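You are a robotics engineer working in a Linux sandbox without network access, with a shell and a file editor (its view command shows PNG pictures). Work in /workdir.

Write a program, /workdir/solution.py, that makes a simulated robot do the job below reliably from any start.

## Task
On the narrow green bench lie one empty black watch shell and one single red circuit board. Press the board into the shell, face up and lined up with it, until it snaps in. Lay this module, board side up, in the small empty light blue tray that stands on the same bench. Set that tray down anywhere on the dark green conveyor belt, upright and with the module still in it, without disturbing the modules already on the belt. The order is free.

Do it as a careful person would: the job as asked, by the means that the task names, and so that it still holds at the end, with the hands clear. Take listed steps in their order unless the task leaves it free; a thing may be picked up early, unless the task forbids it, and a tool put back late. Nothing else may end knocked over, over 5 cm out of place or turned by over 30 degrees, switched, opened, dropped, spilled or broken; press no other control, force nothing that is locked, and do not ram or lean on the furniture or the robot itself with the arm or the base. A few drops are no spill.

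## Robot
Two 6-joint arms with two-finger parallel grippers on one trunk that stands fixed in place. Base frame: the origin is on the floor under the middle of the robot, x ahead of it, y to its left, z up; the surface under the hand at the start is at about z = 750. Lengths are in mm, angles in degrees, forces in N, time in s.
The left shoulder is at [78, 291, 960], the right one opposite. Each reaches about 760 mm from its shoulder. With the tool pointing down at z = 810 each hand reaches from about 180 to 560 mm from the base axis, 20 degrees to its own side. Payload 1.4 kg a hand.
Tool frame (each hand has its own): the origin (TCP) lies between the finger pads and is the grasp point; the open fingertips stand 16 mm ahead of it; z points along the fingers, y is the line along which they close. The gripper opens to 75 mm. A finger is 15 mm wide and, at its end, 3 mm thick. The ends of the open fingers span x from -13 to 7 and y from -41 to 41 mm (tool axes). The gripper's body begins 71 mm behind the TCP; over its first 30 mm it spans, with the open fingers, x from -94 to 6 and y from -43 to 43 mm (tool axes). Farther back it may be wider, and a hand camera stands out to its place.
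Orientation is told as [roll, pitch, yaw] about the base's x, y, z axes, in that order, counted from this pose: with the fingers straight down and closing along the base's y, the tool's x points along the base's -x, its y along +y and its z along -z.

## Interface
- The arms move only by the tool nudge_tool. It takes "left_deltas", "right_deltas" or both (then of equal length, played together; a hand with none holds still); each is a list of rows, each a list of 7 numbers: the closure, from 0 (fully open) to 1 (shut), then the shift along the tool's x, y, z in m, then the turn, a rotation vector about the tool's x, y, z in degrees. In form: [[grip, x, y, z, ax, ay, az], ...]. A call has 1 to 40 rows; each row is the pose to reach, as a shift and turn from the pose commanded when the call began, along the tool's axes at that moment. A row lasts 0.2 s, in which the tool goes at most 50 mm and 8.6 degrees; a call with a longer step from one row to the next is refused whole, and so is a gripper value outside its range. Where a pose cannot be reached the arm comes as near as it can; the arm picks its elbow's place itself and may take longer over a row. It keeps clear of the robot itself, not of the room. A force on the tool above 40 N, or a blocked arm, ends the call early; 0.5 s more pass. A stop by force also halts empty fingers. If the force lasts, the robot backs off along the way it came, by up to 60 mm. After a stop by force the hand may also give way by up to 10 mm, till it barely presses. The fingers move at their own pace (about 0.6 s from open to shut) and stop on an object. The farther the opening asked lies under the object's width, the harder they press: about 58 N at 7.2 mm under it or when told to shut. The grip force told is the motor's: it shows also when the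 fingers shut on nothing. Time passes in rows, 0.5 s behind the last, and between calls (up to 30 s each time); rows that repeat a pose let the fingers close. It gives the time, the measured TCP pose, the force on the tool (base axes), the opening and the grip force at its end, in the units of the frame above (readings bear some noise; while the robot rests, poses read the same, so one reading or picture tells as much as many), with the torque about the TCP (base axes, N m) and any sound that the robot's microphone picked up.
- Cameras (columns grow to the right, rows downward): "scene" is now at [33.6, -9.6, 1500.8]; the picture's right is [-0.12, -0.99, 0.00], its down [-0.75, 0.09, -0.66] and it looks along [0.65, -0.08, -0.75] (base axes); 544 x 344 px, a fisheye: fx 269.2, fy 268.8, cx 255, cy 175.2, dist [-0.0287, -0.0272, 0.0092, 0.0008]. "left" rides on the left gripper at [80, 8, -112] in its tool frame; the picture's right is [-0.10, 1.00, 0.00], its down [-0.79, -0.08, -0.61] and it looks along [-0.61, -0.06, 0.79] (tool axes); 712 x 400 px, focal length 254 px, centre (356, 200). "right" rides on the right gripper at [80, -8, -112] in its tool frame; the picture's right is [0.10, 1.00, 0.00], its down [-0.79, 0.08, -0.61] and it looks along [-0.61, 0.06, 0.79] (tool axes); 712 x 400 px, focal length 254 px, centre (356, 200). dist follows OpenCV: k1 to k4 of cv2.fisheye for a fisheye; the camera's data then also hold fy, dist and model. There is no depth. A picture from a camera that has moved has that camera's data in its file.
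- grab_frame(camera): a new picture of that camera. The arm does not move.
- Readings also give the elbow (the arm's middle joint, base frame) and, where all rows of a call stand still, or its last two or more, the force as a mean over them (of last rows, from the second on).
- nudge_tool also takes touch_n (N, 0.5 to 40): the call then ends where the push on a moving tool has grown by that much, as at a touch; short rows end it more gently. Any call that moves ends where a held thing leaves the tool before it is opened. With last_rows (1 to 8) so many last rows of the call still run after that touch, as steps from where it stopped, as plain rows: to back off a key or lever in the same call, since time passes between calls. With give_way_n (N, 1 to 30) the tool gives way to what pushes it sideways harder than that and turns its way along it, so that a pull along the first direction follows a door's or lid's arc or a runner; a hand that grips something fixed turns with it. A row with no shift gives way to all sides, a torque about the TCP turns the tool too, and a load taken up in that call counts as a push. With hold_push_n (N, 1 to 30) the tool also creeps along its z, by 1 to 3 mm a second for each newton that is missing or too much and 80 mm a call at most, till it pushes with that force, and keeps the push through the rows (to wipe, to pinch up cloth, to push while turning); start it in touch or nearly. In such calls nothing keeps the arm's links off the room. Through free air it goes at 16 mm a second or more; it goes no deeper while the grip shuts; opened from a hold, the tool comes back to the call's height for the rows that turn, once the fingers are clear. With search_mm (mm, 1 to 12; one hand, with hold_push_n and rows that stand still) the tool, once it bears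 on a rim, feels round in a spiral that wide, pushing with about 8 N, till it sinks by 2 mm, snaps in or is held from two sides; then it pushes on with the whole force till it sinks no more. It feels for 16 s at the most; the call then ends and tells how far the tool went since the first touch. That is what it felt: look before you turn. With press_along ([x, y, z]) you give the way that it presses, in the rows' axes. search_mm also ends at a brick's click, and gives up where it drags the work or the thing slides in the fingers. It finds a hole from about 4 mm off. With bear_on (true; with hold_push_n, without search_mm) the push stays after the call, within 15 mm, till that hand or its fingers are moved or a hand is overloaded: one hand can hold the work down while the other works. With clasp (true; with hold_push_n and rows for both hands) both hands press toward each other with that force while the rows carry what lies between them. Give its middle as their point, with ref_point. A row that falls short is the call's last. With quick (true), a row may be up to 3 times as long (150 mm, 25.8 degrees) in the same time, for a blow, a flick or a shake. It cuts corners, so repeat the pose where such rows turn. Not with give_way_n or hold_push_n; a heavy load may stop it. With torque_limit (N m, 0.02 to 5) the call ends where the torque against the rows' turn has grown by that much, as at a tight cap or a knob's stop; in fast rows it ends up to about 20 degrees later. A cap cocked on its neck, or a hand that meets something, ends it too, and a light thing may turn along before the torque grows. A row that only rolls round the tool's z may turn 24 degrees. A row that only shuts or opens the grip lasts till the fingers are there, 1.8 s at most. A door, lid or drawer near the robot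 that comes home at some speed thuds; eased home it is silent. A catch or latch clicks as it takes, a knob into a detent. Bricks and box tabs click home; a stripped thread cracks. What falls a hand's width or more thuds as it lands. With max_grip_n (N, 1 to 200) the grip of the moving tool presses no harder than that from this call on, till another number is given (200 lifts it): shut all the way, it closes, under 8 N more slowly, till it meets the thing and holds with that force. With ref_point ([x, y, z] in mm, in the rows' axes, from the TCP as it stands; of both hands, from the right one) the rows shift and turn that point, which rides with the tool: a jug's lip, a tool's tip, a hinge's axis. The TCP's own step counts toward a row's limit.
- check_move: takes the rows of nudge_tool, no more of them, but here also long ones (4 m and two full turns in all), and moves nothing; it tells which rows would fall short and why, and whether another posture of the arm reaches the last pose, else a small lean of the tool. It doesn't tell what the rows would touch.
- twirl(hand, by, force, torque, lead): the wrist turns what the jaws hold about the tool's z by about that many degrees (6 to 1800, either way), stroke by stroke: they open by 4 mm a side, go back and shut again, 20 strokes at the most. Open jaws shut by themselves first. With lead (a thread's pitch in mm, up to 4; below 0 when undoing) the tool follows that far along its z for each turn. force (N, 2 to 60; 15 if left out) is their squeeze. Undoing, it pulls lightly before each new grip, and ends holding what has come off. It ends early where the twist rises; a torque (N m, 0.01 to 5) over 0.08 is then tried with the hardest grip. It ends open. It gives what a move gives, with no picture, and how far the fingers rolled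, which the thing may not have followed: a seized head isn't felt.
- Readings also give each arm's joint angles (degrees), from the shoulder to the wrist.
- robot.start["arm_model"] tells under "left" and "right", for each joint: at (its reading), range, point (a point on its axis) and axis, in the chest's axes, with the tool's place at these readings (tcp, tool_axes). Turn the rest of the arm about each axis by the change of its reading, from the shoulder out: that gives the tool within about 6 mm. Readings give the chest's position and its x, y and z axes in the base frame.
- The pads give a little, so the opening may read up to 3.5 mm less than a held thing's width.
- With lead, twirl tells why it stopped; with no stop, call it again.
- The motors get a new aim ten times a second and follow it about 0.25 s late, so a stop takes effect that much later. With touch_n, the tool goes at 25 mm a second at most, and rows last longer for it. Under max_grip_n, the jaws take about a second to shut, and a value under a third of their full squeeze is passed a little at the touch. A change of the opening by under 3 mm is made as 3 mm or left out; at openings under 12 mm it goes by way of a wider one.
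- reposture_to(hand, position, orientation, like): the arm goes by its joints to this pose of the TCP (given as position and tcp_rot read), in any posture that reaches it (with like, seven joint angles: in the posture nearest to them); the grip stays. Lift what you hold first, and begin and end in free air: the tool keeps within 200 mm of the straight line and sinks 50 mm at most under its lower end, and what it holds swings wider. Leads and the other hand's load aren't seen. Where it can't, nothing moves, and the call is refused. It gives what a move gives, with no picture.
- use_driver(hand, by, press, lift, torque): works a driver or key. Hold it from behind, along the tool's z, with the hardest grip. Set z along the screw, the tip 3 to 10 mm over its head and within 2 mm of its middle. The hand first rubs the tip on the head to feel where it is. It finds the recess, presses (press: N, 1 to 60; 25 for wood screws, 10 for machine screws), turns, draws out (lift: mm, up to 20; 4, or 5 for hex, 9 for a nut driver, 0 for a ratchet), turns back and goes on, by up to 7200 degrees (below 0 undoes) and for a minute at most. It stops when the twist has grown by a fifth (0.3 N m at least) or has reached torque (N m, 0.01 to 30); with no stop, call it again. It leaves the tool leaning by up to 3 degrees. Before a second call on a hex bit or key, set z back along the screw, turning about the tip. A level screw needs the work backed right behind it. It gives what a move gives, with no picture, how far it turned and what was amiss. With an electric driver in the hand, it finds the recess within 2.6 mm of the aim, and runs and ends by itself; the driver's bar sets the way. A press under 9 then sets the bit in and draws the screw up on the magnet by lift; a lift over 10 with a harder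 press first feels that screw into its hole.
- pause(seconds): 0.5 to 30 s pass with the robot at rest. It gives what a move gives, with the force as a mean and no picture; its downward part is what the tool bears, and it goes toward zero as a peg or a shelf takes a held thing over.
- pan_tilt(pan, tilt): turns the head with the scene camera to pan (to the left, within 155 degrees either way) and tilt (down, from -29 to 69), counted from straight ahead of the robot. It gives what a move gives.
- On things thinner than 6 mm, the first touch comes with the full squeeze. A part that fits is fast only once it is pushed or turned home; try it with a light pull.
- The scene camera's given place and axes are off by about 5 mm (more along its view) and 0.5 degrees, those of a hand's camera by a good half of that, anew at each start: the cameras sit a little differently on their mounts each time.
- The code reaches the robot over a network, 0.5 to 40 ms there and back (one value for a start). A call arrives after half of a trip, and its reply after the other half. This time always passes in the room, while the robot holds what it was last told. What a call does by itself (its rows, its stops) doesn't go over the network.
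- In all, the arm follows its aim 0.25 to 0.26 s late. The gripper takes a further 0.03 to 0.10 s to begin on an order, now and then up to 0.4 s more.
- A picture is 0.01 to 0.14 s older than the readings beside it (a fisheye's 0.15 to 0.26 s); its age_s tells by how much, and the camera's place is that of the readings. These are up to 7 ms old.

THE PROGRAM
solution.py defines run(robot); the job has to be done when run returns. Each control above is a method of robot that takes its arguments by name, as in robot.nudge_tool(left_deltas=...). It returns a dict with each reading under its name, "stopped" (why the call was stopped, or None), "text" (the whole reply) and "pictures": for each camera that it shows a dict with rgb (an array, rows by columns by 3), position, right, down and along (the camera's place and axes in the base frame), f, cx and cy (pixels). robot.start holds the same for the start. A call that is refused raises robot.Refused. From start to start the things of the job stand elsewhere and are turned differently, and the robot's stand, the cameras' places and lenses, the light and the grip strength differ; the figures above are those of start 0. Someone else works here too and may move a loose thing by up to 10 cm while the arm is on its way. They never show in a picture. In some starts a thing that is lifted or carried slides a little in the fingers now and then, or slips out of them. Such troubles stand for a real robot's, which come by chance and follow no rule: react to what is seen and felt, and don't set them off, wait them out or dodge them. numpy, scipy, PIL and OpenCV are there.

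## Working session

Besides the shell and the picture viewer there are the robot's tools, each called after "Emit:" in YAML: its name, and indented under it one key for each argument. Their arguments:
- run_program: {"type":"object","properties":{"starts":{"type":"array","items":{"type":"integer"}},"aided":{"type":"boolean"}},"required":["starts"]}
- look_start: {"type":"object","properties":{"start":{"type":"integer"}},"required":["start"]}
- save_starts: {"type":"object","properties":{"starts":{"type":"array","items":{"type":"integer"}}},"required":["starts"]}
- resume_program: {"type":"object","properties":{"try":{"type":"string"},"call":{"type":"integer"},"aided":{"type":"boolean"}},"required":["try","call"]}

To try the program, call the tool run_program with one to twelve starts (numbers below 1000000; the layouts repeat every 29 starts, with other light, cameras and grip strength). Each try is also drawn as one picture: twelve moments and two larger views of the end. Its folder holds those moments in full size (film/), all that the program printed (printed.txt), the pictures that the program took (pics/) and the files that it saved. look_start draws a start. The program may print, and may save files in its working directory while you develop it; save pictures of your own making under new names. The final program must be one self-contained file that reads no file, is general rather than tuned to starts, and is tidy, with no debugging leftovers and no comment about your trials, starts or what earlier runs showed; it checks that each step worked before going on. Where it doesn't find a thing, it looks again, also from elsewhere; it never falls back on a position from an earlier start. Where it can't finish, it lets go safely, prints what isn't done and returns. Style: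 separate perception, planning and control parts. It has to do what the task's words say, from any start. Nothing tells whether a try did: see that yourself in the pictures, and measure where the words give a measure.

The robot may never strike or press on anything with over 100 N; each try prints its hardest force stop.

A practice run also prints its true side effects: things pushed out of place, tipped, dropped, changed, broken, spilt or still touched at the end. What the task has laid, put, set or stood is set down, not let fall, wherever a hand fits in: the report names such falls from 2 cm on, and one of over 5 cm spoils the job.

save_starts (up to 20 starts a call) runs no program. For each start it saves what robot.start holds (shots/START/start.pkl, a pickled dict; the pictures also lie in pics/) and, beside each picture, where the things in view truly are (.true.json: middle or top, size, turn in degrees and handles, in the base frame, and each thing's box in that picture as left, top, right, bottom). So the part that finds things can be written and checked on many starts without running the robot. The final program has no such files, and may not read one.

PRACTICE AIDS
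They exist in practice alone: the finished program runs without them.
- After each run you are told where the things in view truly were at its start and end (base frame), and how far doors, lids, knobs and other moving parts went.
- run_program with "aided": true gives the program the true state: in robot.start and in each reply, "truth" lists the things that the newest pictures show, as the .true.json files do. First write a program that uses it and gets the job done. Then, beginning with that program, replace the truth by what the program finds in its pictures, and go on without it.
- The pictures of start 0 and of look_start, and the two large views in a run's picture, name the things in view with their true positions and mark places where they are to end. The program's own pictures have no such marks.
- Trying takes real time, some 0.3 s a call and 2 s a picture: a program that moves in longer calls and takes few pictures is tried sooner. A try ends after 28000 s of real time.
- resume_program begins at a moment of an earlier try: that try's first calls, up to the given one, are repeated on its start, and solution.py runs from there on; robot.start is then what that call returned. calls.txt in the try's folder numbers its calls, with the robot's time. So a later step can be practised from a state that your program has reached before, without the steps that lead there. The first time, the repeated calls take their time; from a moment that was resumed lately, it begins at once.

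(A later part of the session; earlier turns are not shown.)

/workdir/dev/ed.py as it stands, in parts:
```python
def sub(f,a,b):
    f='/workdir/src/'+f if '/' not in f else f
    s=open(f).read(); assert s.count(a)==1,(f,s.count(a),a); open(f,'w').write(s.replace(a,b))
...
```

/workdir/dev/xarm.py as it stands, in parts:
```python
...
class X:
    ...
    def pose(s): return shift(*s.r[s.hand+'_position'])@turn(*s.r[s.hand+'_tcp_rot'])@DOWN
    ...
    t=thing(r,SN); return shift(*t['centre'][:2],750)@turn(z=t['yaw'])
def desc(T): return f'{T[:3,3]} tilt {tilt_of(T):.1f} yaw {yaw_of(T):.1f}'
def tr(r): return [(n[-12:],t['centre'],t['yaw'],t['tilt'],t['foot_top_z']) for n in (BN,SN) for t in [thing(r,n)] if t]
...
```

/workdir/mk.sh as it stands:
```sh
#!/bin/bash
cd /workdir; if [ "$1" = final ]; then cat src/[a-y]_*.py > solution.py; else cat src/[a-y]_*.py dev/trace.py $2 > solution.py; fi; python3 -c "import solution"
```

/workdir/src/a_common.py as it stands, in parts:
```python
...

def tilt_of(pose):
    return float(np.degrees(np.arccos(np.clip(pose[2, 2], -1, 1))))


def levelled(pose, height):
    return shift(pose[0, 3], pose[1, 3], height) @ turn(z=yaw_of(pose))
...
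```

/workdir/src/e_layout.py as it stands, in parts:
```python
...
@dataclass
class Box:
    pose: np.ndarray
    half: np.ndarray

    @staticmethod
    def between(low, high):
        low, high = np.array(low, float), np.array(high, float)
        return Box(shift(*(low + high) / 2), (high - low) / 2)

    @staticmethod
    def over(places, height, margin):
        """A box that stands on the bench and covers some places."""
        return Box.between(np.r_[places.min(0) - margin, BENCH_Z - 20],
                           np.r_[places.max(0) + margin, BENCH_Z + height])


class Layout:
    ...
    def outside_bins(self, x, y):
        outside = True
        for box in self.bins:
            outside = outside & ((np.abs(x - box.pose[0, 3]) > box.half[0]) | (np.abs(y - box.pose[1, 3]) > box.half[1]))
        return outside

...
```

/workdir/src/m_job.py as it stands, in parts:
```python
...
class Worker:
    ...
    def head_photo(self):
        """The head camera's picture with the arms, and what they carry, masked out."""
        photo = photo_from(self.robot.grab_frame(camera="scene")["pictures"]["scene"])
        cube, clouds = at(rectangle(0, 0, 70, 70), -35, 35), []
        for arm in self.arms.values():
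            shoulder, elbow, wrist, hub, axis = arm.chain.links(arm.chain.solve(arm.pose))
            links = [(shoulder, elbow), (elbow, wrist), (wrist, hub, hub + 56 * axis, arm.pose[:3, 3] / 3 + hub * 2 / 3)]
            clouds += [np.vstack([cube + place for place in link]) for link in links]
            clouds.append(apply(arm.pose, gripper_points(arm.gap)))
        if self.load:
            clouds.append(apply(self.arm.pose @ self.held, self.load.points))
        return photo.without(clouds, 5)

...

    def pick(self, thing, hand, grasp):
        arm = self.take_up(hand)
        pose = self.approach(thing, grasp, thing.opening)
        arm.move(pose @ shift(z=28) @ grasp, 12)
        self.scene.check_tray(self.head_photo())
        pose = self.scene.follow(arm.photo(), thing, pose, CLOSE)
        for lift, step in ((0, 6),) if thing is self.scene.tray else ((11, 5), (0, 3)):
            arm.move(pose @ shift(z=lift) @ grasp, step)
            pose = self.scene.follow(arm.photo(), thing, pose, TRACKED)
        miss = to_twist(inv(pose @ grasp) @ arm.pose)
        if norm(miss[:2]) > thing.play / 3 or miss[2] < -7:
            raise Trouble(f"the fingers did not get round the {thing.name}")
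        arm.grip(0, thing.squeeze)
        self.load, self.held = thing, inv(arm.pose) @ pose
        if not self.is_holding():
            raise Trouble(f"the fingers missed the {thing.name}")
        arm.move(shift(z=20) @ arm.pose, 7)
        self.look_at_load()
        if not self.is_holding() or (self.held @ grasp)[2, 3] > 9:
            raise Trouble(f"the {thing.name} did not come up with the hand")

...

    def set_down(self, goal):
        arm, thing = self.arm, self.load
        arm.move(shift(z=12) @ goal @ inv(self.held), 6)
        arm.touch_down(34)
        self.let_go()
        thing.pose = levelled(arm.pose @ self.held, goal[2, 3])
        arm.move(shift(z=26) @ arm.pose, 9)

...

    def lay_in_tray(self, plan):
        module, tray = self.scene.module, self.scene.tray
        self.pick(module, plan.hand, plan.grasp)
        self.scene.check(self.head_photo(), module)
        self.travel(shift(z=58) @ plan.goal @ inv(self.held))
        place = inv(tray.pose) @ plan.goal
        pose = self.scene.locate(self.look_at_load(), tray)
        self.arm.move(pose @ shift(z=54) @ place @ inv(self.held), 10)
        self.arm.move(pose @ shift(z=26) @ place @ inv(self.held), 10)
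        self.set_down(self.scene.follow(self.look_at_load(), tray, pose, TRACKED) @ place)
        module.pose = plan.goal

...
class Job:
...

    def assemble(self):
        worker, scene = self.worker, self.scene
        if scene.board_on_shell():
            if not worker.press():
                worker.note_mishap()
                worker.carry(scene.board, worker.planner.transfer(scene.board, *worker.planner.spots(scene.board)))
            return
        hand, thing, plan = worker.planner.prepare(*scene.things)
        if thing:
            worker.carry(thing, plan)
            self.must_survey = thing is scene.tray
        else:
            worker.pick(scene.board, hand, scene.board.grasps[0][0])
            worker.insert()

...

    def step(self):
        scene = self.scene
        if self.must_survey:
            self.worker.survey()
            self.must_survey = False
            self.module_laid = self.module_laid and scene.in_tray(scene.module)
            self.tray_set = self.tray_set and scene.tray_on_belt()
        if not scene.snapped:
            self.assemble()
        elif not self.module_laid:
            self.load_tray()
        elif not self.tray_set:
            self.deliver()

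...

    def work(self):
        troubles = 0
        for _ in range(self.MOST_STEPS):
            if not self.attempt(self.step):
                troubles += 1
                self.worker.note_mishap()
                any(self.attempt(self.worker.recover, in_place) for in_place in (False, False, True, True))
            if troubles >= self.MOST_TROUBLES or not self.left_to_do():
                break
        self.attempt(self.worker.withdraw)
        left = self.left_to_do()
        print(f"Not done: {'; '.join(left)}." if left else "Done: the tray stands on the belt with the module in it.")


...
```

```bash
cd /workdir && cp solution.py dev/solution_before_tidy.py && cat > /tmp/e.py <<'EOF'
exec(open('/workdir/dev/ed.py').read())
import os
os.chdir('/workdir')
def S(f,a,b):
    s=open(f).read(); assert s.count(a)==1,(f,a,s.count(a)); open(f,'w').write(s.replace(a,b))
S('src/a_common.py','''def tilt_of(pose):
    return float(np.degrees(np.arccos(np.clip(pose[2, 2], -1, 1))))


''','')
S('src/e_layout.py','''            outside = outside & ((np.abs(x - box.pose[0, 3]) > box.half[0]) | (np.abs(y - box.pose[1, 3]) > box.half[1]))
''','''            beside = (np.abs(x - box.pose[0, 3]) > box.half[0]) | (np.abs(y - box.pose[1, 3]) > box.half[1])
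            outside = outside & beside
''')
S('src/e_layout.py','''class Box:
    pose''','''class Box:
    """An obstacle: the pose of its middle and its half sizes."""
    pose''')
S('src/m_job.py','''            links = [(shoulder, elbow), (elbow, wrist), (wrist, hub, hub + 56 * axis, arm.pose[:3, 3] / 3 + hub * 2 / 3)]
''','''            palm = (arm.pose[:3, 3] + 2 * hub) / 3
            links = [(shoulder, elbow), (elbow, wrist), (wrist, hub, hub + 56 * axis, palm)]
''')
S('src/m_job.py','''    def pick(self, thing, hand, grasp):
''','''    def pick(self, thing, hand, grasp):
        """Come down to a thing by sight, take it, lift it and make sure that it has come along."""
''')
S('src/m_job.py','''    def set_down(self, goal):
''','''    def set_down(self, goal):
        """Lower the load until it rests, and only then let go of it."""
''')
S('src/m_job.py','''    def lay_in_tray(self, plan):
''','''    def lay_in_tray(self, plan):
        """Bring the module over the tray, and lower it onto the tray's floor by sight."""
''')
S('src/m_job.py','''    def assemble(self):
''','''    def assemble(self):
        """Make room, put the board in or press it home. A board that does not snap in is taken out again."""
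''')
S('src/m_job.py','''    def step(self):
''','''    def step(self):
        """Look whether the last step has worked, and take the next one."""
''')
S('src/m_job.py','''    def work(self):
''','''    def work(self):
        """Take steps until all is done or too much has gone wrong, then draw the hands back and report."""
''')
EOF
python3 /tmp/e.py && sed -i 's/tilt {tilt_of(T):.1f} //' dev/xarm.py; ./mk.sh final && wc -l solution.py && awk 'length>120 {print FILENAME": "FNR}' solution.py; diff dev/solution_before_tidy.py solution.py; cat dev/trace.py | head -80
```

```text
1898 solution.py
66,69d65
< def tilt_of(pose):
<     return float(np.degrees(np.arccos(np.clip(pose[2, 2], -1, 1))))
< 
< 
638a635
>     """An obstacle: the pose of its middle and its half sizes."""
681c678,679
<             outside = outside & ((np.abs(x - box.pose[0, 3]) > box.half[0]) | (np.abs(y - box.pose[1, 3]) > box.half[1]))
---
>             beside = (np.abs(x - box.pose[0, 3]) > box.half[0]) | (np.abs(y - box.pose[1, 3]) > box.half[1])
>             outside = outside & beside
1574c1572,1573
<             links = [(shoulder, elbow), (elbow, wrist), (wrist, hub, hub + 56 * axis, arm.pose[:3, 3] / 3 + hub * 2 / 3)]
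---
>             palm = (arm.pose[:3, 3] + 2 * hub) / 3
>             links = [(shoulder, elbow), (elbow, wrist), (wrist, hub, hub + 56 * axis, palm)]
1630a1630
>         """Come down to a thing by sight, take it, lift it and make sure that it has come along."""
1654a1655
>         """Lower the load until it rests, and only then let go of it."""
1674a1676
>         """Bring the module over the tray, and lower it onto the tray's floor by sight."""
1816a1819
>         """Make room, put the board in or press it home. A board that does not snap in is taken out again."""
1854a1858
>         """Look whether the last step has worked, and take the next one."""
1878a1883
>         """Take steps until all is done or too much has gone wrong, then draw the hands back and report."""


# ---- dev tracing (not part of the final program)
import pickle as _pk, time as _tm, traceback as _tb
np.set_printoptions(precision=2,suppress=True,linewidth=220)
_W=[]; _LOG=[]; _R=None; _TXT=[]; _print=print
def print(*a):
    s=' '.join(str(x) for x in a); _TXT.append(s)
    if s.startswith(('Trouble','Done','Not done','calls','Traceback')) and _TXT.count(s)<3: _print(s[-600:])
def _d(T): return '(%.1f,%.1f,%.1f t%.1f,%.1f y%.1f)'%(*T[:3,3],*(T[:2,2]*57.3),yaw_of(T))
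class _Spy:
    def __init__(s,robot): s.robot=robot; s.start=s.last=robot.start; s.n=0; s.Refused=robot.Refused; s.seen={}
    def __getattr__(s,name):
        def f(**kw):
            r=getattr(s.robot,name)(**kw); s.n+=1
            if name=='grab_frame':
                for t in r.get('truth',[]):
                    if 'centre' in t and ('glued' in t['name'] or 'light blue' in t['name']): s.seen[t['name'][-6:]]=t
            else:
                s.last=r
                extra=[l for l in r['text'].split('\n') if not l.startswith(('t:','left_','right_','chest','head','stops so','right joints allow','left joints allow'))]
                if extra: print('   !!',s.n,name,extra)
            return r
        return f
    def tr(s): return ' '.join('%s%s/%d/%d'%(k[-3:],[int(v) for v in t['centre']],t['yaw'],t['tilt']) for k,t in s.seen.items())
def _wrap(owner,name,before=None,after=None):
    f=globals()[name] if owner is None else getattr(owner,name)
    def g(*a,**k):
        if before: before(*a,**k)
        r=f(*a,**k)
        if after: after(r,*a,**k)
        return r
    if owner is None: globals()[name]=g
    else: setattr(owner,name,g)
def _sn(sh): return {id(SHELL):'shell',id(BOARD):'board',id(MODULE):'module',id(TRAY):'tray'}.get(id(sh),'?')
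def _ref(r,ph,sh,pose,doubt,*a,**k):
    _LOG.append((_R.n,_sn(sh),_pk.dumps((ph.pose,ph.focal,ph.centre,np.packbits(ph.free))),pose,r,doubt))
    if not _trk[0]: print('    fit',_R.n,_sn(sh),_d(r),'moved',to_twist(inv(pose)@r).round(1))
_trk=[0]
_wrap(Worker,'track',before=lambda *a:_trk.__setitem__(0,1),after=lambda *a:_trk.__setitem__(0,0))
_wrap(None,'refine',after=_ref)
_wrap(None,'search',after=lambda r,ph,sh,*a,**k:print('    search',_R.n,'hand' if ph.dist is None else 'head',_sn(sh),_d(r[0]),'l%.2f'%r[1]))
_wrap(None,'slide_tray',after=lambda r,*a:print('    slide',_R.n,_d(r[0]),'%.2f'%r[1]))
def _st(r,ph,sh,d):
    _ref.m=r[1]
    _LOG.append((_R.n,'studs',_pk.dumps((ph.pose,ph.focal,ph.centre,np.packbits(ph.free))),sh,r[0],d))
    if not _trk[0]: print('    studs',_R.n,r[1],to_twist(inv(sh)@r[0]).round(1))
_wrap(None,'fit_studs',after=_st)
_wrap(None,'fit_mount',after=lambda r,s,m:print('    mount',None if r is None else (r-m)[:3,3]))
_seat=is_seated; _lastoff=[None]
def is_seated(o,**a):
    if o is not _lastoff[0]: print('      off',_R.n,o,'n%.2g'%getattr(_ref,'m',0),'up%.1f'%_W[0].arm.held_up)
    _lastoff[0]=o; return _seat(o,**a)
for _n in ('survey','pick','set_down','insert','lower_into','press','lay_in_tray','recover','carry'):
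    _wrap(Worker,_n,before=lambda s,*a,_n=_n:print('>>',_R.n,'t%.0f'%_R.last['t'],_n,*[x.name if isinstance(x,Thing) else x if isinstance(x,str) else '%s %s c%.2f'%(x.hand,_d(x.goal),x.cost) if isinstance(x,Plan) else '' for x in a],_R.tr() if _n!='lower_into' else ''))
_wrap(Planner,'route',after=lambda r,s,h,a,b,*x:print('    route',h,_d(b),len(r[0]),'e%.0f'%r[1]) if r[1]<14 else None)
_wrap(Worker,'is_holding',after=lambda r,s:None if r else print('    not holding',s.arm.gap))
_wrap(Arm,'grip',after=lambda r,s,g,*a:print('    shut',_R.n,s.gap) if g==0 else None)
_wrap(Arm,'touch_down',before=lambda s,m:setattr(s,'_z',s.pose[2,3]),after=lambda r,s,m:print('    touch',r,'%.1f'%(s._z-s.pose[2,3]),s._read('force')))
_wrap(Arm,'_ramp',after=lambda r,s,*a,**k:print('    push',s.pose[:3,3],s._read('force')) if s.gap<3 else None)
def _lg(s):
    if 'truth' in _R.start and s.load:
        _R.grab_frame(camera=s.arm.hand); print('    release',s.load.name,_R.tr())
_wrap(Worker,'let_go',before=_lg)
def run(robot):
    global _R
    _R=_Spy(robot); t0=_tm.process_time()
    try: j=Job(_R); _W[:]=[j.worker]; j.work()
    except Exception: print(_tb.format_exc())
    finally: print('calls',_R.n,'t',_R.last['t'],'cpu %.0f'%(_tm.process_time()-t0)); _pk.dump(_LOG,open('log.pkl','wb')); open('trace.txt','w').write('\n'.join(_TXT)+'\n')
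```

```bash
cd /workdir && ./mk.sh
```

```text
(no output)
```

Emit:
run_program:
  starts: [233,216,219,220,212,213,214,215,217,218,221,222]

```text
start 233: the program ran to its end; ended at 231 s after 183 calls; force stops 0; side effects: none; picture: runs/030_start233/film.png
truly, at the start (base frame, mm): wet-glued watch module middle [283.0, -3.0, 755.0], turned -101.0 degrees; small light blue tray top [341.0, 160.0, 754.0], turned -172.0 degrees; small light blue tray middle [341.0, 160.0, 774.0], turned -172.0 degrees; green conveyor belt middle [716.0, 0.0, 711.0], turned 90.0 degrees; wet-glued red circuit board middle [412.0, -127.0, 754.0], turned 90.0 degrees; red circuit board middle [324.0, -386.0, 792.0], turned 118.0 degrees; red circuit board middle [285.0, -389.0, 786.0], turned 68.0 degrees; red circuit board middle [293.0, -378.0, 779.0], turned 26.0 degrees; red circuit board middle [360.0, -397.0, 786.0], turned 84.0 degrees; red circuit board middle [382.0, -396.0, 782.0], turned 158.0 degrees; red circuit board middle [279.0, -404.0, 794.0], turned -158.0 degrees; red circuit board middle [305.0, -420.0, 789.0], turned 23.0 degrees; red circuit board middle [302.0, -412.0, 783.0], turned -45.0 degrees; red circuit board middle [303.0, -426.0, 786.0], turned -60.0 degrees; red circuit board middle [399.0, -413.0, 801.0], turned 38.0 degrees; red circuit board middle [387.0, -418.0, 785.0], turned -24.0 degrees
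truly, at the end (base frame, mm): wet-glued watch module middle [609.0, 90.0, 755.0], turned -98.0 degrees; small light blue tray top [611.0, 67.0, 750.0], turned 82.0 degrees; small light blue tray middle [611.0, 67.0, 770.0], turned 82.0 degrees; green conveyor belt middle [716.0, 0.0, 711.0], turned 90.0 degrees; red circuit board middle [284.0, -493.0, 796.0], turned 111.0 degrees; red circuit board middle [279.0, -404.0, 794.0], turned -158.0 degrees; red circuit board middle [269.0, -519.0, 781.0], turned -176.0 degrees; red circuit board middle [299.0, -483.0, 786.0], turned 137.0 degrees; red circuit board middle [276.0, -520.0, 776.0], turned -163.0 degrees; red circuit board middle [285.0, -389.0, 786.0], turned 68.0 degrees; red circuit board middle [303.0, -426.0, 786.0], turned -60.0 degrees; red circuit board middle [305.0, -420.0, 789.0], turned 23.0 degrees; red circuit board middle [298.0, -479.0, 780.0], turned 11.0 degrees; red circuit board middle [302.0, -412.0, 783.0], turned -45.0 degrees; red circuit board middle [301.0, -436.0, 775.0], turned -57.0 degrees; red circuit board middle [313.0, -522.0, 788.0], turned -104.0 degrees
Done: the tray stands on the belt with the module in it.
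calls 183 t 230.7 cpu 41

start 216: the program ran to its end; ended at 226 s after 177 calls; force stops 0; side effects: none; picture: runs/030_start216/film.png
truly, at the start (base frame, mm): wet-glued watch module middle [355.0, -113.0, 755.0], turned -92.0 degrees; small light blue tray top [439.0, 213.0, 754.0], turned 100.0 degrees; small light blue tray middle [439.0, 213.0, 774.0], turned 100.0 degrees; green conveyor belt middle [716.0, 0.0, 711.0], turned 90.0 degrees; wet-glued red circuit board middle [412.0, -127.0, 754.0], turned 90.0 degrees; red circuit board middle [285.0, -389.0, 786.0], turned 68.0 degrees; red circuit board middle [324.0, -386.0, 792.0], turned 118.0 degrees; red circuit board middle [293.0, -378.0, 779.0], turned 26.0 degrees; red circuit board middle [279.0, -404.0, 794.0], turned -158.0 degrees; red circuit board middle [360.0, -397.0, 786.0], turned 84.0 degrees; black charger block middle [661.0, 154.0, 1164.0], turned 90.0 degrees; red circuit board middle [382.0, -396.0, 782.0], turned 158.0 degrees; red circuit board middle [305.0, -420.0, 789.0], turned 23.0 degrees; red circuit board middle [302.0, -412.0, 783.0], turned -45.0 degrees; red circuit board middle [303.0, -426.0, 786.0], turned -60.0 degrees; black charging puck middle [661.0, 160.0, 1180.0], turned 82.0 degrees
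truly, at the end (base frame, mm): wet-glued watch module middle [629.0, 50.0, 755.0], turned -101.0 degrees; small light blue tray top [631.0, 28.0, 750.0], turned 78.0 degrees; small light blue tray middle [631.0, 28.0, 770.0], turned 78.0 degrees; green conveyor belt middle [716.0, 0.0, 711.0], turned 90.0 degrees; red circuit board middle [284.0, -493.0, 796.0], turned 111.0 degrees; red circuit board middle [269.0, -519.0, 781.0], turned -176.0 degrees; red circuit board middle [279.0, -404.0, 794.0], turned -158.0 degrees; red circuit board middle [299.0, -483.0, 786.0], turned 137.0 degrees; red circuit board middle [276.0, -520.0, 776.0], turned -163.0 degrees; red circuit board middle [298.0, -479.0, 780.0], turned 11.0 degrees; red circuit board middle [303.0, -426.0, 786.0], turned -60.0 degrees; red circuit board middle [285.0, -389.0, 786.0], turned 68.0 degrees; red circuit board middle [305.0, -420.0, 789.0], turned 23.0 degrees; red circuit board middle [302.0, -412.0, 783.0], turned -45.0 degrees; red circuit board middle [313.0, -522.0, 788.0], turned -104.0 degrees; red circuit board middle [301.0, -436.0, 775.0], turned -57.0 degrees
Done: the tray stands on the belt with the module in it.
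calls 177 t 226.3 cpu 47

start 219: the program ran to its end; ended at 255 s after 194 calls; force stops 0; side effects: none; picture: runs/030_start219/film.png
truly, at the start (base frame, mm): wet-glued watch module middle [469.0, -11.0, 755.0], turned 116.0 degrees; small light blue tray top [409.0, 246.0, 754.0], turned 63.0 degrees; small light blue tray middle [409.0, 246.0, 774.0], turned 63.0 degrees; green conveyor belt middle [716.0, 0.0, 711.0], turned 90.0 degrees; wet-glued red circuit board middle [412.0, -127.0, 754.0], turned 90.0 degrees; red circuit board middle [324.0, -386.0, 792.0], turned 118.0 degrees; red circuit board middle [293.0, -378.0, 779.0], turned 26.0 degrees; red circuit board middle [285.0, -389.0, 786.0], turned 68.0 degrees; red circuit board middle [360.0, -397.0, 786.0], turned 84.0 degrees; red circuit board middle [382.0, -396.0, 782.0], turned 158.0 degrees; red circuit board middle [279.0, -404.0, 794.0], turned -158.0 degrees; fitted red circuit board middle [601.0, -208.0, 758.0], turned 125.0 degrees; red circuit board middle [305.0, -420.0, 789.0], turned 23.0 degrees; red circuit board middle [302.0, -412.0, 783.0], turned -45.0 degrees; red circuit board middle [399.0, -413.0, 801.0], turned 38.0 degrees; red circuit board middle [303.0, -426.0, 786.0], turned -60.0 degrees
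truly, at the end (base frame, mm): wet-glued watch module middle [634.0, 35.0, 755.0], turned 88.0 degrees; small light blue tray top [631.0, 61.0, 750.0], turned 87.0 degrees; small light blue tray middle [631.0, 61.0, 770.0], turned 87.0 degrees; green conveyor belt middle [716.0, 0.0, 711.0], turned 90.0 degrees; red circuit board middle [284.0, -493.0, 796.0], turned 111.0 degrees; red circuit board middle [269.0, -519.0, 781.0], turned -176.0 degrees; red circuit board middle [279.0, -404.0, 794.0], turned -158.0 degrees; red circuit board middle [299.0, -483.0, 786.0], turned 137.0 degrees; red circuit board middle [276.0, -520.0, 776.0], turned -163.0 degrees; red circuit board middle [298.0, -479.0, 780.0], turned 11.0 degrees; red circuit board middle [303.0, -426.0, 786.0], turned -60.0 degrees; red circuit board middle [285.0, -389.0, 786.0], turned 68.0 degrees; red circuit board middle [305.0, -420.0, 789.0], turned 23.0 degrees; red circuit board middle [302.0, -412.0, 783.0], turned -45.0 degrees; red circuit board middle [313.0, -522.0, 788.0], turned -104.0 degrees; red circuit board middle [301.0, -436.0, 775.0], turned -57.0 degrees
Trouble: stopped in row 11 (left hand): the held thing left the tool; the commanded pose is now the measured one
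Done: the tray stands on the belt with the module in it.
calls 194 t 255.3 cpu 52

start 220: the program ran to its end; ended at 161 s after 146 calls; force stops 0; side effects: none; picture: runs/030_start220/film.png
truly, at the start (base frame, mm): wet-glued watch module middle [296.0, -30.0, 755.0], turned -2.0 degrees; small light blue tray top [344.0, 224.0, 754.0], turned 16.0 degrees; small light blue tray middle [344.0, 224.0, 774.0], turned 16.0 degrees; green conveyor belt middle [716.0, 0.0, 711.0], turned 90.0 degrees; wet-glued red circuit board middle [412.0, -127.0, 754.0], turned 90.0 degrees; red circuit board middle [324.0, -386.0, 792.0], turned 118.0 degrees; red circuit board middle [285.0, -389.0, 786.0], turned 68.0 degrees; red circuit board middle [293.0, -378.0, 779.0], turned 26.0 degrees; red circuit board middle [279.0, -404.0, 794.0], turned -158.0 degrees; red circuit board middle [360.0, -397.0, 786.0], turned 84.0 degrees; red circuit board middle [382.0, -396.0, 782.0], turned 158.0 degrees; red circuit board middle [305.0, -420.0, 789.0], turned 23.0 degrees; fitted red circuit board middle [619.0, 223.0, 752.0], turned -94.0 degrees; red circuit board middle [302.0, -412.0, 783.0], turned -45.0 degrees; red circuit board middle [303.0, -426.0, 786.0], turned -60.0 degrees; red circuit board middle [399.0, -413.0, 801.0], turned 38.0 degrees
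truly, at the end (base frame, mm): wet-glued watch module middle [313.0, 218.0, 759.0], turned 0.0 degrees; small light blue tray top [347.0, 227.0, 754.0], turned 16.0 degrees; small light blue tray middle [347.0, 227.0, 774.0], turned 16.0 degrees; green conveyor belt middle [716.0, 0.0, 711.0], turned 90.0 degrees; wet-glued red circuit board middle [327.0, 225.0, 761.0], turned 0.0 degrees; red circuit board middle [284.0, -493.0, 796.0], turned 111.0 degrees; red circuit board middle [269.0, -519.0, 781.0], turned -176.0 degrees; red circuit board middle [279.0, -404.0, 794.0], turned -158.0 degrees; red circuit board middle [299.0, -483.0, 786.0], turned 137.0 degrees; red circuit board middle [276.0, -520.0, 776.0], turned -163.0 degrees; red circuit board middle [298.0, -479.0, 780.0], turned 11.0 degrees; red circuit board middle [303.0, -426.0, 786.0], turned -60.0 degrees; red circuit board middle [285.0, -389.0, 786.0], turned 68.0 degrees; red circuit board middle [305.0, -420.0, 789.0], turned 23.0 degrees; red circuit board middle [302.0, -412.0, 783.0], turned -45.0 degrees; red circuit board middle [301.0, -436.0, 775.0], turned -57.0 degrees
Trouble: there is no free way for the left arm
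Trouble: there is no free way for the left arm
Not done: set the tray on the belt; see that all is in its place.
calls 146 t 161.3 cpu 42

start 212: the program ran to its end; ended at 413 s after 358 calls; force stops 0; side effects: none; picture: runs/030_start212/film.png
truly, at the start (base frame, mm): wet-glued watch module middle [404.0, -81.0, 755.0], turned -118.0 degrees; small light blue tray top [370.0, 152.0, 754.0], turned 65.0 degrees; small light blue tray middle [370.0, 152.0, 774.0], turned 65.0 degrees; green conveyor belt middle [716.0, -50.0, 711.0], turned 90.0 degrees; wet-glued red circuit board middle [413.0, -177.0, 754.0], turned 90.0 degrees; red circuit board middle [324.0, -436.0, 792.0], turned 118.0 degrees; red circuit board middle [285.0, -439.0, 786.0], turned 68.0 degrees; red circuit board middle [293.0, -428.0, 779.0], turned 26.0 degrees; red circuit board middle [360.0, -447.0, 786.0], turned 84.0 degrees; red circuit board middle [279.0, -454.0, 794.0], turned -158.0 degrees; red circuit board middle [382.0, -446.0, 782.0], turned 158.0 degrees; red circuit board middle [305.0, -470.0, 789.0], turned 23.0 degrees; red circuit board middle [302.0, -462.0, 783.0], turned -45.0 degrees; red circuit board middle [303.0, -476.0, 786.0], turned -60.0 degrees; red circuit board middle [399.0, -462.0, 801.0], turned 38.0 degrees; red circuit board middle [387.0, -468.0, 785.0], turned -24.0 degrees
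truly, at the end (base frame, mm): wet-glued watch module middle [664.0, -112.0, 755.0], turned 177.0 degrees; small light blue tray top [639.0, -122.0, 750.0], turned -1.0 degrees; small light blue tray middle [639.0, -122.0, 770.0], turned -1.0 degrees; green conveyor belt middle [716.0, -50.0, 711.0], turned 90.0 degrees; red circuit board middle [279.0, -454.0, 794.0], turned -158.0 degrees; red circuit board middle [285.0, -439.0, 786.0], turned 68.0 degrees; red circuit board middle [284.0, -543.0, 796.0], turned 111.0 degrees; red circuit board middle [303.0, -476.0, 786.0], turned -60.0 degrees; red circuit board middle [305.0, -470.0, 789.0], turned 23.0 degrees; red circuit board middle [302.0, -462.0, 783.0], turned -45.0 degrees; red circuit board middle [299.0, -533.0, 786.0], turned 137.0 degrees; red circuit board middle [293.0, -428.0, 779.0], turned 26.0 degrees; red circuit board middle [269.0, -569.0, 781.0], turned -176.0 degrees; red circuit board middle [324.0, -436.0, 792.0], turned 118.0 degrees; red circuit board middle [301.0, -485.0, 775.0], turned -57.0 degrees; red circuit board middle [299.0, -529.0, 780.0], turned 11.0 degrees
Trouble: the shell is not under the hand
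Trouble: the shell is not under the hand
Done: the tray stands on the belt with the module in it.
calls 358 t 412.8 cpu 76

start 213: the program ran to its end; ended at 236 s after 182 calls; force stops 0; side effects: none; picture: runs/030_start213/film.png
truly, at the start (base frame, mm): wet-glued watch module middle [329.0, -41.0, 755.0], turned 40.0 degrees; small light blue tray top [377.0, 95.0, 754.0], turned 154.0 degrees; small light blue tray middle [377.0, 95.0, 774.0], turned 154.0 degrees; green conveyor belt middle [716.0, 0.0, 711.0], turned 90.0 degrees; wet-glued red circuit board middle [412.0, -127.0, 754.0], turned 90.0 degrees; red circuit board middle [324.0, -386.0, 792.0], turned 118.0 degrees; red circuit board middle [285.0, -389.0, 786.0], turned 68.0 degrees; red circuit board middle [293.0, -378.0, 779.0], turned 26.0 degrees; red circuit board middle [360.0, -397.0, 786.0], turned 84.0 degrees; red circuit board middle [382.0, -396.0, 782.0], turned 158.0 degrees; red circuit board middle [279.0, -404.0, 794.0], turned -158.0 degrees; red circuit board middle [305.0, -420.0, 789.0], turned 23.0 degrees; red circuit board middle [302.0, -412.0, 783.0], turned -45.0 degrees; red circuit board middle [303.0, -426.0, 786.0], turned -60.0 degrees; red circuit board middle [399.0, -413.0, 801.0], turned 38.0 degrees; red circuit board middle [387.0, -418.0, 785.0], turned -24.0 degrees
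truly, at the end (base frame, mm): wet-glued watch module middle [631.0, -54.0, 755.0], turned 99.0 degrees; small light blue tray top [622.0, -33.0, 750.0], turned 100.0 degrees; small light blue tray middle [622.0, -33.0, 770.0], turned 100.0 degrees; green conveyor belt middle [716.0, 0.0, 711.0], turned 90.0 degrees; red circuit board middle [284.0, -493.0, 796.0], turned 111.0 degrees; red circuit board middle [269.0, -519.0, 781.0], turned -176.0 degrees; red circuit board middle [279.0, -404.0, 794.0], turned -158.0 degrees; red circuit board middle [299.0, -483.0, 786.0], turned 137.0 degrees; red circuit board middle [276.0, -520.0, 776.0], turned -163.0 degrees; red circuit board middle [298.0, -479.0, 780.0], turned 11.0 degrees; red circuit board middle [303.0, -426.0, 786.0], turned -60.0 degrees; red circuit board middle [285.0, -389.0, 786.0], turned 68.0 degrees; red circuit board middle [305.0, -420.0, 789.0], turned 23.0 degrees; red circuit board middle [302.0, -412.0, 783.0], turned -45.0 degrees; red circuit board middle [301.0, -436.0, 775.0], turned -57.0 degrees; red circuit board middle [313.0, -522.0, 788.0], turned -104.0 degrees
Trouble: the shell is no longer where it was
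Done: the tray stands on the belt with the module in it.
calls 182 t 235.6 cpu 45

start 214: the program ran to its end; ended at 173 s after 144 calls; force stops 0; side effects: none; picture: runs/030_start214/film.png
truly, at the start (base frame, mm): wet-glued watch module middle [364.0, -52.0, 755.0], turned 149.0 degrees; small light blue tray top [397.0, 188.0, 754.0], turned -40.0 degrees; small light blue tray middle [397.0, 188.0, 774.0], turned -40.0 degrees; green conveyor belt middle [715.0, 0.0, 711.0], turned 90.0 degrees; wet-glued red circuit board middle [413.0, -127.0, 754.0], turned 90.0 degrees; red circuit board middle [324.0, -386.0, 792.0], turned 118.0 degrees; red circuit board middle [285.0, -389.0, 786.0], turned 68.0 degrees; red circuit board middle [293.0, -378.0, 779.0], turned 26.0 degrees; red circuit board middle [360.0, -397.0, 786.0], turned 84.0 degrees; red circuit board middle [382.0, -396.0, 782.0], turned 158.0 degrees; red circuit board middle [279.0, -404.0, 794.0], turned -158.0 degrees; red circuit board middle [305.0, -420.0, 789.0], turned 23.0 degrees; red circuit board middle [302.0, -412.0, 783.0], turned -45.0 degrees; red circuit board middle [303.0, -426.0, 786.0], turned -60.0 degrees; red circuit board middle [399.0, -412.0, 801.0], turned 38.0 degrees; red circuit board middle [387.0, -418.0, 785.0], turned -24.0 degrees
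truly, at the end (base frame, mm): wet-glued watch module middle [643.0, -76.0, 755.0], turned 100.0 degrees; small light blue tray top [638.0, -68.0, 750.0], turned -80.0 degrees; small light blue tray middle [638.0, -68.0, 770.0], turned -80.0 degrees; green conveyor belt middle [715.0, 0.0, 711.0], turned 90.0 degrees; red circuit board middle [284.0, -493.0, 796.0], turned 111.0 degrees; red circuit board middle [279.0, -404.0, 794.0], turned -158.0 degrees; red circuit board middle [269.0, -519.0, 781.0], turned -176.0 degrees; red circuit board middle [299.0, -483.0, 786.0], turned 137.0 degrees; red circuit board middle [303.0, -426.0, 786.0], turned -60.0 degrees; red circuit board middle [285.0, -389.0, 786.0], turned 68.0 degrees; red circuit board middle [305.0, -420.0, 789.0], turned 23.0 degrees; red circuit board middle [299.0, -479.0, 780.0], turned 11.0 degrees; red circuit board middle [302.0, -412.0, 783.0], turned -45.0 degrees; red circuit board middle [301.0, -435.0, 775.0], turned -57.0 degrees; red circuit board middle [313.0, -521.0, 788.0], turned -104.0 degrees; red circuit board middle [324.0, -386.0, 792.0], turned 118.0 degrees
Done: the tray stands on the belt with the module in it.
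calls 144 t 173.0 cpu 31

start 215: the program ran to its end; ended at 270 s after 219 calls; force stops 1, the hardest at 40 N; side effects: none; picture: runs/030_start215/film.png
truly, at the start (base frame, mm): wet-glued watch module middle [349.0, -36.0, 755.0], turned -165.0 degrees; small light blue tray top [300.0, 101.0, 754.0], turned -80.0 degrees; small light blue tray middle [300.0, 101.0, 774.0], turned -80.0 degrees; green conveyor belt middle [666.0, 0.0, 711.0], turned 90.0 degrees; wet-glued red circuit board middle [362.0, -127.0, 754.0], turned 90.0 degrees; red circuit board middle [274.0, -386.0, 792.0], turned 118.0 degrees; red circuit board middle [243.0, -378.0, 779.0], turned 26.0 degrees; red circuit board middle [235.0, -389.0, 786.0], turned 68.0 degrees; red circuit board middle [332.0, -396.0, 782.0], turned 158.0 degrees; red circuit board middle [310.0, -397.0, 786.0], turned 84.0 degrees; red circuit board middle [349.0, -413.0, 801.0], turned 38.0 degrees; red circuit board middle [229.0, -404.0, 794.0], turned -158.0 degrees; red circuit board middle [255.0, -420.0, 789.0], turned 23.0 degrees; red circuit board middle [253.0, -426.0, 786.0], turned -60.0 degrees; red circuit board middle [337.0, -418.0, 785.0], turned -24.0 degrees; red circuit board middle [252.0, -412.0, 783.0], turned -45.0 degrees
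truly, at the end (base frame, mm): wet-glued watch module middle [610.0, 52.0, 755.0], turned -135.0 degrees; small light blue tray top [608.0, 36.0, 750.0], turned -129.0 degrees; small light blue tray middle [608.0, 36.0, 770.0], turned -129.0 degrees; green conveyor belt middle [666.0, 0.0, 711.0], turned 90.0 degrees; red circuit board middle [234.0, -493.0, 796.0], turned 111.0 degrees; red circuit board middle [249.0, -483.0, 786.0], turned 137.0 degrees; red circuit board middle [229.0, -404.0, 794.0], turned -158.0 degrees; red circuit board middle [219.0, -519.0, 781.0], turned -176.0 degrees; red circuit board middle [253.0, -426.0, 786.0], turned -60.0 degrees; red circuit board middle [248.0, -479.0, 780.0], turned 11.0 degrees; red circuit board middle [226.0, -520.0, 776.0], turned -163.0 degrees; red circuit board middle [255.0, -420.0, 789.0], turned 23.0 degrees; red circuit board middle [263.0, -522.0, 788.0], turned -104.0 degrees; red circuit board middle [252.0, -412.0, 783.0], turned -45.0 degrees; red circuit board middle [251.0, -436.0, 775.0], turned -57.0 degrees; red circuit board middle [235.0, -389.0, 786.0], turned 68.0 degrees
Trouble: the tray is no longer where it was
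Trouble: stopped in row 15 (left hand): the held thing left the tool; the commanded pose is now the measured one
Trouble: stopped in row 3 (right hand): the force on the tool passed its limit at 40 N (the readings are from after the stop); the commanded pose is now the measured one
Done: the tray stands on the belt with the module in it.
calls 219 t 269.7 cpu 54

start 217: the program ran to its end; ended at 253 s after 207 calls; force stops 0; side effects: none; picture: runs/030_start217/film.png
truly, at the start (base frame, mm): wet-glued watch module middle [478.0, -65.0, 755.0], turned -14.0 degrees; small light blue tray top [371.0, 214.0, 754.0], turned 69.0 degrees; small light blue tray middle [371.0, 214.0, 774.0], turned 69.0 degrees; green conveyor belt middle [715.0, 0.0, 711.0], turned 90.0 degrees; wet-glued red circuit board middle [413.0, -127.0, 754.0], turned 90.0 degrees; red circuit board middle [324.0, -386.0, 792.0], turned 118.0 degrees; red circuit board middle [285.0, -389.0, 786.0], turned 68.0 degrees; red circuit board middle [293.0, -378.0, 779.0], turned 26.0 degrees; red circuit board middle [360.0, -397.0, 786.0], turned 84.0 degrees; red circuit board middle [279.0, -404.0, 794.0], turned -158.0 degrees; red circuit board middle [382.0, -396.0, 782.0], turned 158.0 degrees; red circuit board middle [305.0, -420.0, 789.0], turned 23.0 degrees; red circuit board middle [302.0, -412.0, 783.0], turned -45.0 degrees; red circuit board middle [303.0, -426.0, 786.0], turned -60.0 degrees; red circuit board middle [399.0, -412.0, 801.0], turned 38.0 degrees; red circuit board middle [387.0, -418.0, 785.0], turned -24.0 degrees
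truly, at the end (base frame, mm): wet-glued watch module middle [659.0, 84.0, 755.0], turned -96.0 degrees; small light blue tray top [640.0, 59.0, 750.0], turned 80.0 degrees; small light blue tray middle [640.0, 59.0, 770.0], turned 80.0 degrees; green conveyor belt middle [715.0, 0.0, 711.0], turned 90.0 degrees; red circuit board middle [284.0, -493.0, 796.0], turned 111.0 degrees; red circuit board middle [269.0, -519.0, 781.0], turned -176.0 degrees; red circuit board middle [279.0, -404.0, 794.0], turned -158.0 degrees; red circuit board middle [276.0, -520.0, 776.0], turned -163.0 degrees; red circuit board middle [299.0, -483.0, 786.0], turned 137.0 degrees; red circuit board middle [299.0, -479.0, 780.0], turned 11.0 degrees; red circuit board middle [303.0, -426.0, 786.0], turned -60.0 degrees; red circuit board middle [285.0, -389.0, 786.0], turned 68.0 degrees; red circuit board middle [305.0, -420.0, 789.0], turned 23.0 degrees; red circuit board middle [313.0, -521.0, 788.0], turned -104.0 degrees; red circuit board middle [302.0, -412.0, 783.0], turned -45.0 degrees; red circuit board middle [286.0, -527.0, 779.0], turned -76.0 degrees
Trouble: the shell is not under the hand
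Done: the tray stands on the belt with the module in it.
calls 207 t 253.4 cpu 47

start 218: the program ran to its end; ended at 233 s after 184 calls; force stops 0; side effects: none; picture: runs/030_start218/film.png
truly, at the start (base frame, mm): wet-glued watch module middle [384.0, -34.0, 755.0], turned -65.0 degrees; small light blue tray top [415.0, 105.0, 754.0], turned 162.0 degrees; small light blue tray middle [415.0, 105.0, 774.0], turned 162.0 degrees; green conveyor belt middle [715.0, 0.0, 711.0], turned 90.0 degrees; wet-glued red circuit board middle [413.0, -127.0, 754.0], turned 90.0 degrees; red circuit board middle [324.0, -386.0, 792.0], turned 118.0 degrees; red circuit board middle [285.0, -389.0, 786.0], turned 68.0 degrees; red circuit board middle [293.0, -378.0, 779.0], turned 26.0 degrees; red circuit board middle [279.0, -404.0, 794.0], turned -158.0 degrees; red circuit board middle [360.0, -397.0, 786.0], turned 84.0 degrees; red circuit board middle [382.0, -396.0, 782.0], turned 158.0 degrees; red circuit board middle [305.0, -420.0, 789.0], turned 23.0 degrees; red circuit board middle [302.0, -412.0, 783.0], turned -45.0 degrees; red circuit board middle [303.0, -426.0, 786.0], turned -60.0 degrees; red circuit board middle [399.0, -412.0, 801.0], turned 38.0 degrees; red circuit board middle [387.0, -418.0, 785.0], turned -24.0 degrees
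truly, at the end (base frame, mm): wet-glued watch module middle [633.0, 87.0, 755.0], turned -13.0 degrees; small light blue tray top [658.0, 90.0, 750.0], turned 168.0 degrees; small light blue tray middle [658.0, 90.0, 770.0], turned 168.0 degrees; green conveyor belt middle [715.0, 0.0, 711.0], turned 90.0 degrees; red circuit board middle [284.0, -493.0, 796.0], turned 111.0 degrees; red circuit board middle [279.0, -404.0, 794.0], turned -158.0 degrees; red circuit board middle [269.0, -519.0, 781.0], turned -176.0 degrees; red circuit board middle [299.0, -483.0, 786.0], turned 137.0 degrees; red circuit board middle [303.0, -426.0, 786.0], turned -60.0 degrees; red circuit board middle [285.0, -389.0, 786.0], turned 68.0 degrees; red circuit board middle [299.0, -479.0, 780.0], turned 11.0 degrees; red circuit board middle [305.0, -420.0, 789.0], turned 23.0 degrees; red circuit board middle [302.0, -412.0, 783.0], turned -45.0 degrees; red circuit board middle [301.0, -435.0, 775.0], turned -57.0 degrees; red circuit board middle [313.0, -521.0, 788.0], turned -104.0 degrees; red circuit board middle [286.0, -527.0, 779.0], turned -76.0 degrees
Done: the tray stands on the belt with the module in it.
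calls 184 t 233.0 cpu 43

start 221: the program ran to its end; ended at 252 s after 219 calls; force stops 0; side effects: none; picture: runs/030_start221/film.png
truly, at the start (base frame, mm): wet-glued watch module middle [307.0, -202.0, 755.0], turned 109.0 degrees; small light blue tray top [297.0, 176.0, 754.0], turned 77.0 degrees; small light blue tray middle [297.0, 176.0, 774.0], turned 77.0 degrees; green conveyor belt middle [666.0, -50.0, 711.0], turned 90.0 degrees; wet-glued red circuit board middle [362.0, -177.0, 754.0], turned 90.0 degrees; red circuit board middle [274.0, -436.0, 792.0], turned 118.0 degrees; fitted red circuit board middle [551.0, -258.0, 758.0], turned 125.0 degrees; fitted red circuit board middle [569.0, 173.0, 752.0], turned -94.0 degrees; red circuit board middle [243.0, -428.0, 779.0], turned 26.0 degrees; red circuit board middle [235.0, -439.0, 786.0], turned 68.0 degrees; red circuit board middle [332.0, -446.0, 782.0], turned 158.0 degrees; red circuit board middle [310.0, -447.0, 786.0], turned 84.0 degrees; black watch module middle [578.0, 186.0, 751.0], turned -94.0 degrees; black watch module middle [553.0, -273.0, 751.0], turned 125.0 degrees; red circuit board middle [349.0, -463.0, 801.0], turned 38.0 degrees; red circuit board middle [229.0, -454.0, 794.0], turned -158.0 degrees
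truly, at the end (base frame, mm): wet-glued watch module middle [596.0, -54.0, 755.0], turned 80.0 degrees; small light blue tray top [581.0, 3.0, 750.0], turned -100.0 degrees; small light blue tray middle [581.0, 3.0, 770.0], turned -100.0 degrees; green conveyor belt middle [666.0, -50.0, 711.0], turned 90.0 degrees; red circuit board middle [229.0, -454.0, 794.0], turned -158.0 degrees; red circuit board middle [235.0, -439.0, 786.0], turned 68.0 degrees; red circuit board middle [253.0, -476.0, 786.0], turned -60.0 degrees; red circuit board middle [255.0, -470.0, 789.0], turned 23.0 degrees; red circuit board middle [252.0, -462.0, 783.0], turned -45.0 degrees; red circuit board middle [274.0, -436.0, 792.0], turned 118.0 degrees; red circuit board middle [234.0, -543.0, 796.0], turned 111.0 degrees; red circuit board middle [243.0, -428.0, 779.0], turned 26.0 degrees; red circuit board middle [251.0, -486.0, 775.0], turned -57.0 degrees; red circuit board middle [249.0, -533.0, 786.0], turned 137.0 degrees; red circuit board middle [248.0, -529.0, 780.0], turned 11.0 degrees; red circuit board middle [219.0, -569.0, 781.0], turned -176.0 degrees
Done: the tray stands on the belt with the module in it.
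calls 219 t 251.9 cpu 49

start 222: the program ran to its end; ended at 224 s after 183 calls; force stops 0; side effects: none; picture: runs/030_start222/film.png
truly, at the start (base frame, mm): wet-glued watch module middle [457.0, 51.0, 755.0], turned -99.0 degrees; small light blue tray top [419.0, 184.0, 754.0], turned 98.0 degrees; small light blue tray middle [419.0, 184.0, 774.0], turned 98.0 degrees; green conveyor belt middle [715.0, 50.0, 711.0], turned 90.0 degrees; wet-glued red circuit board middle [413.0, -77.0, 754.0], turned 90.0 degrees; red circuit board middle [285.0, -339.0, 786.0], turned 68.0 degrees; red circuit board middle [324.0, -336.0, 792.0], turned 118.0 degrees; red circuit board middle [293.0, -328.0, 779.0], turned 26.0 degrees; red circuit board middle [279.0, -354.0, 794.0], turned -158.0 degrees; red circuit board middle [360.0, -347.0, 786.0], turned 84.0 degrees; red circuit board middle [382.0, -346.0, 782.0], turned 158.0 degrees; red circuit board middle [305.0, -370.0, 789.0], turned 23.0 degrees; red circuit board middle [302.0, -362.0, 783.0], turned -45.0 degrees; red circuit board middle [303.0, -376.0, 786.0], turned -60.0 degrees; red circuit board middle [399.0, -362.0, 801.0], turned 38.0 degrees; red circuit board middle [301.0, -385.0, 775.0], turned -57.0 degrees
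truly, at the end (base frame, mm): wet-glued watch module middle [671.0, 117.0, 755.0], turned -132.0 degrees; small light blue tray top [661.0, 95.0, 750.0], turned 50.0 degrees; small light blue tray middle [661.0, 95.0, 770.0], turned 50.0 degrees; green conveyor belt middle [715.0, 50.0, 711.0], turned 90.0 degrees; red circuit board middle [284.0, -443.0, 796.0], turned 111.0 degrees; red circuit board middle [269.0, -469.0, 781.0], turned -176.0 degrees; red circuit board middle [276.0, -470.0, 776.0], turned -163.0 degrees; red circuit board middle [299.0, -433.0, 786.0], turned 137.0 degrees; red circuit board middle [313.0, -471.0, 788.0], turned -104.0 degrees; red circuit board middle [299.0, -429.0, 780.0], turned 11.0 degrees; red circuit board middle [279.0, -354.0, 794.0], turned -158.0 degrees; red circuit board middle [312.0, -477.0, 786.0], turned -23.0 degrees; red circuit board middle [303.0, -376.0, 786.0], turned -60.0 degrees; red circuit board middle [305.0, -370.0, 789.0], turned 23.0 degrees; red circuit board middle [301.0, -385.0, 775.0], turned -57.0 degrees; red circuit board middle [302.0, -362.0, 783.0], turned -45.0 degrees
Done: the tray stands on the belt with the module in it.
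calls 183 t 223.6 cpu 40
```

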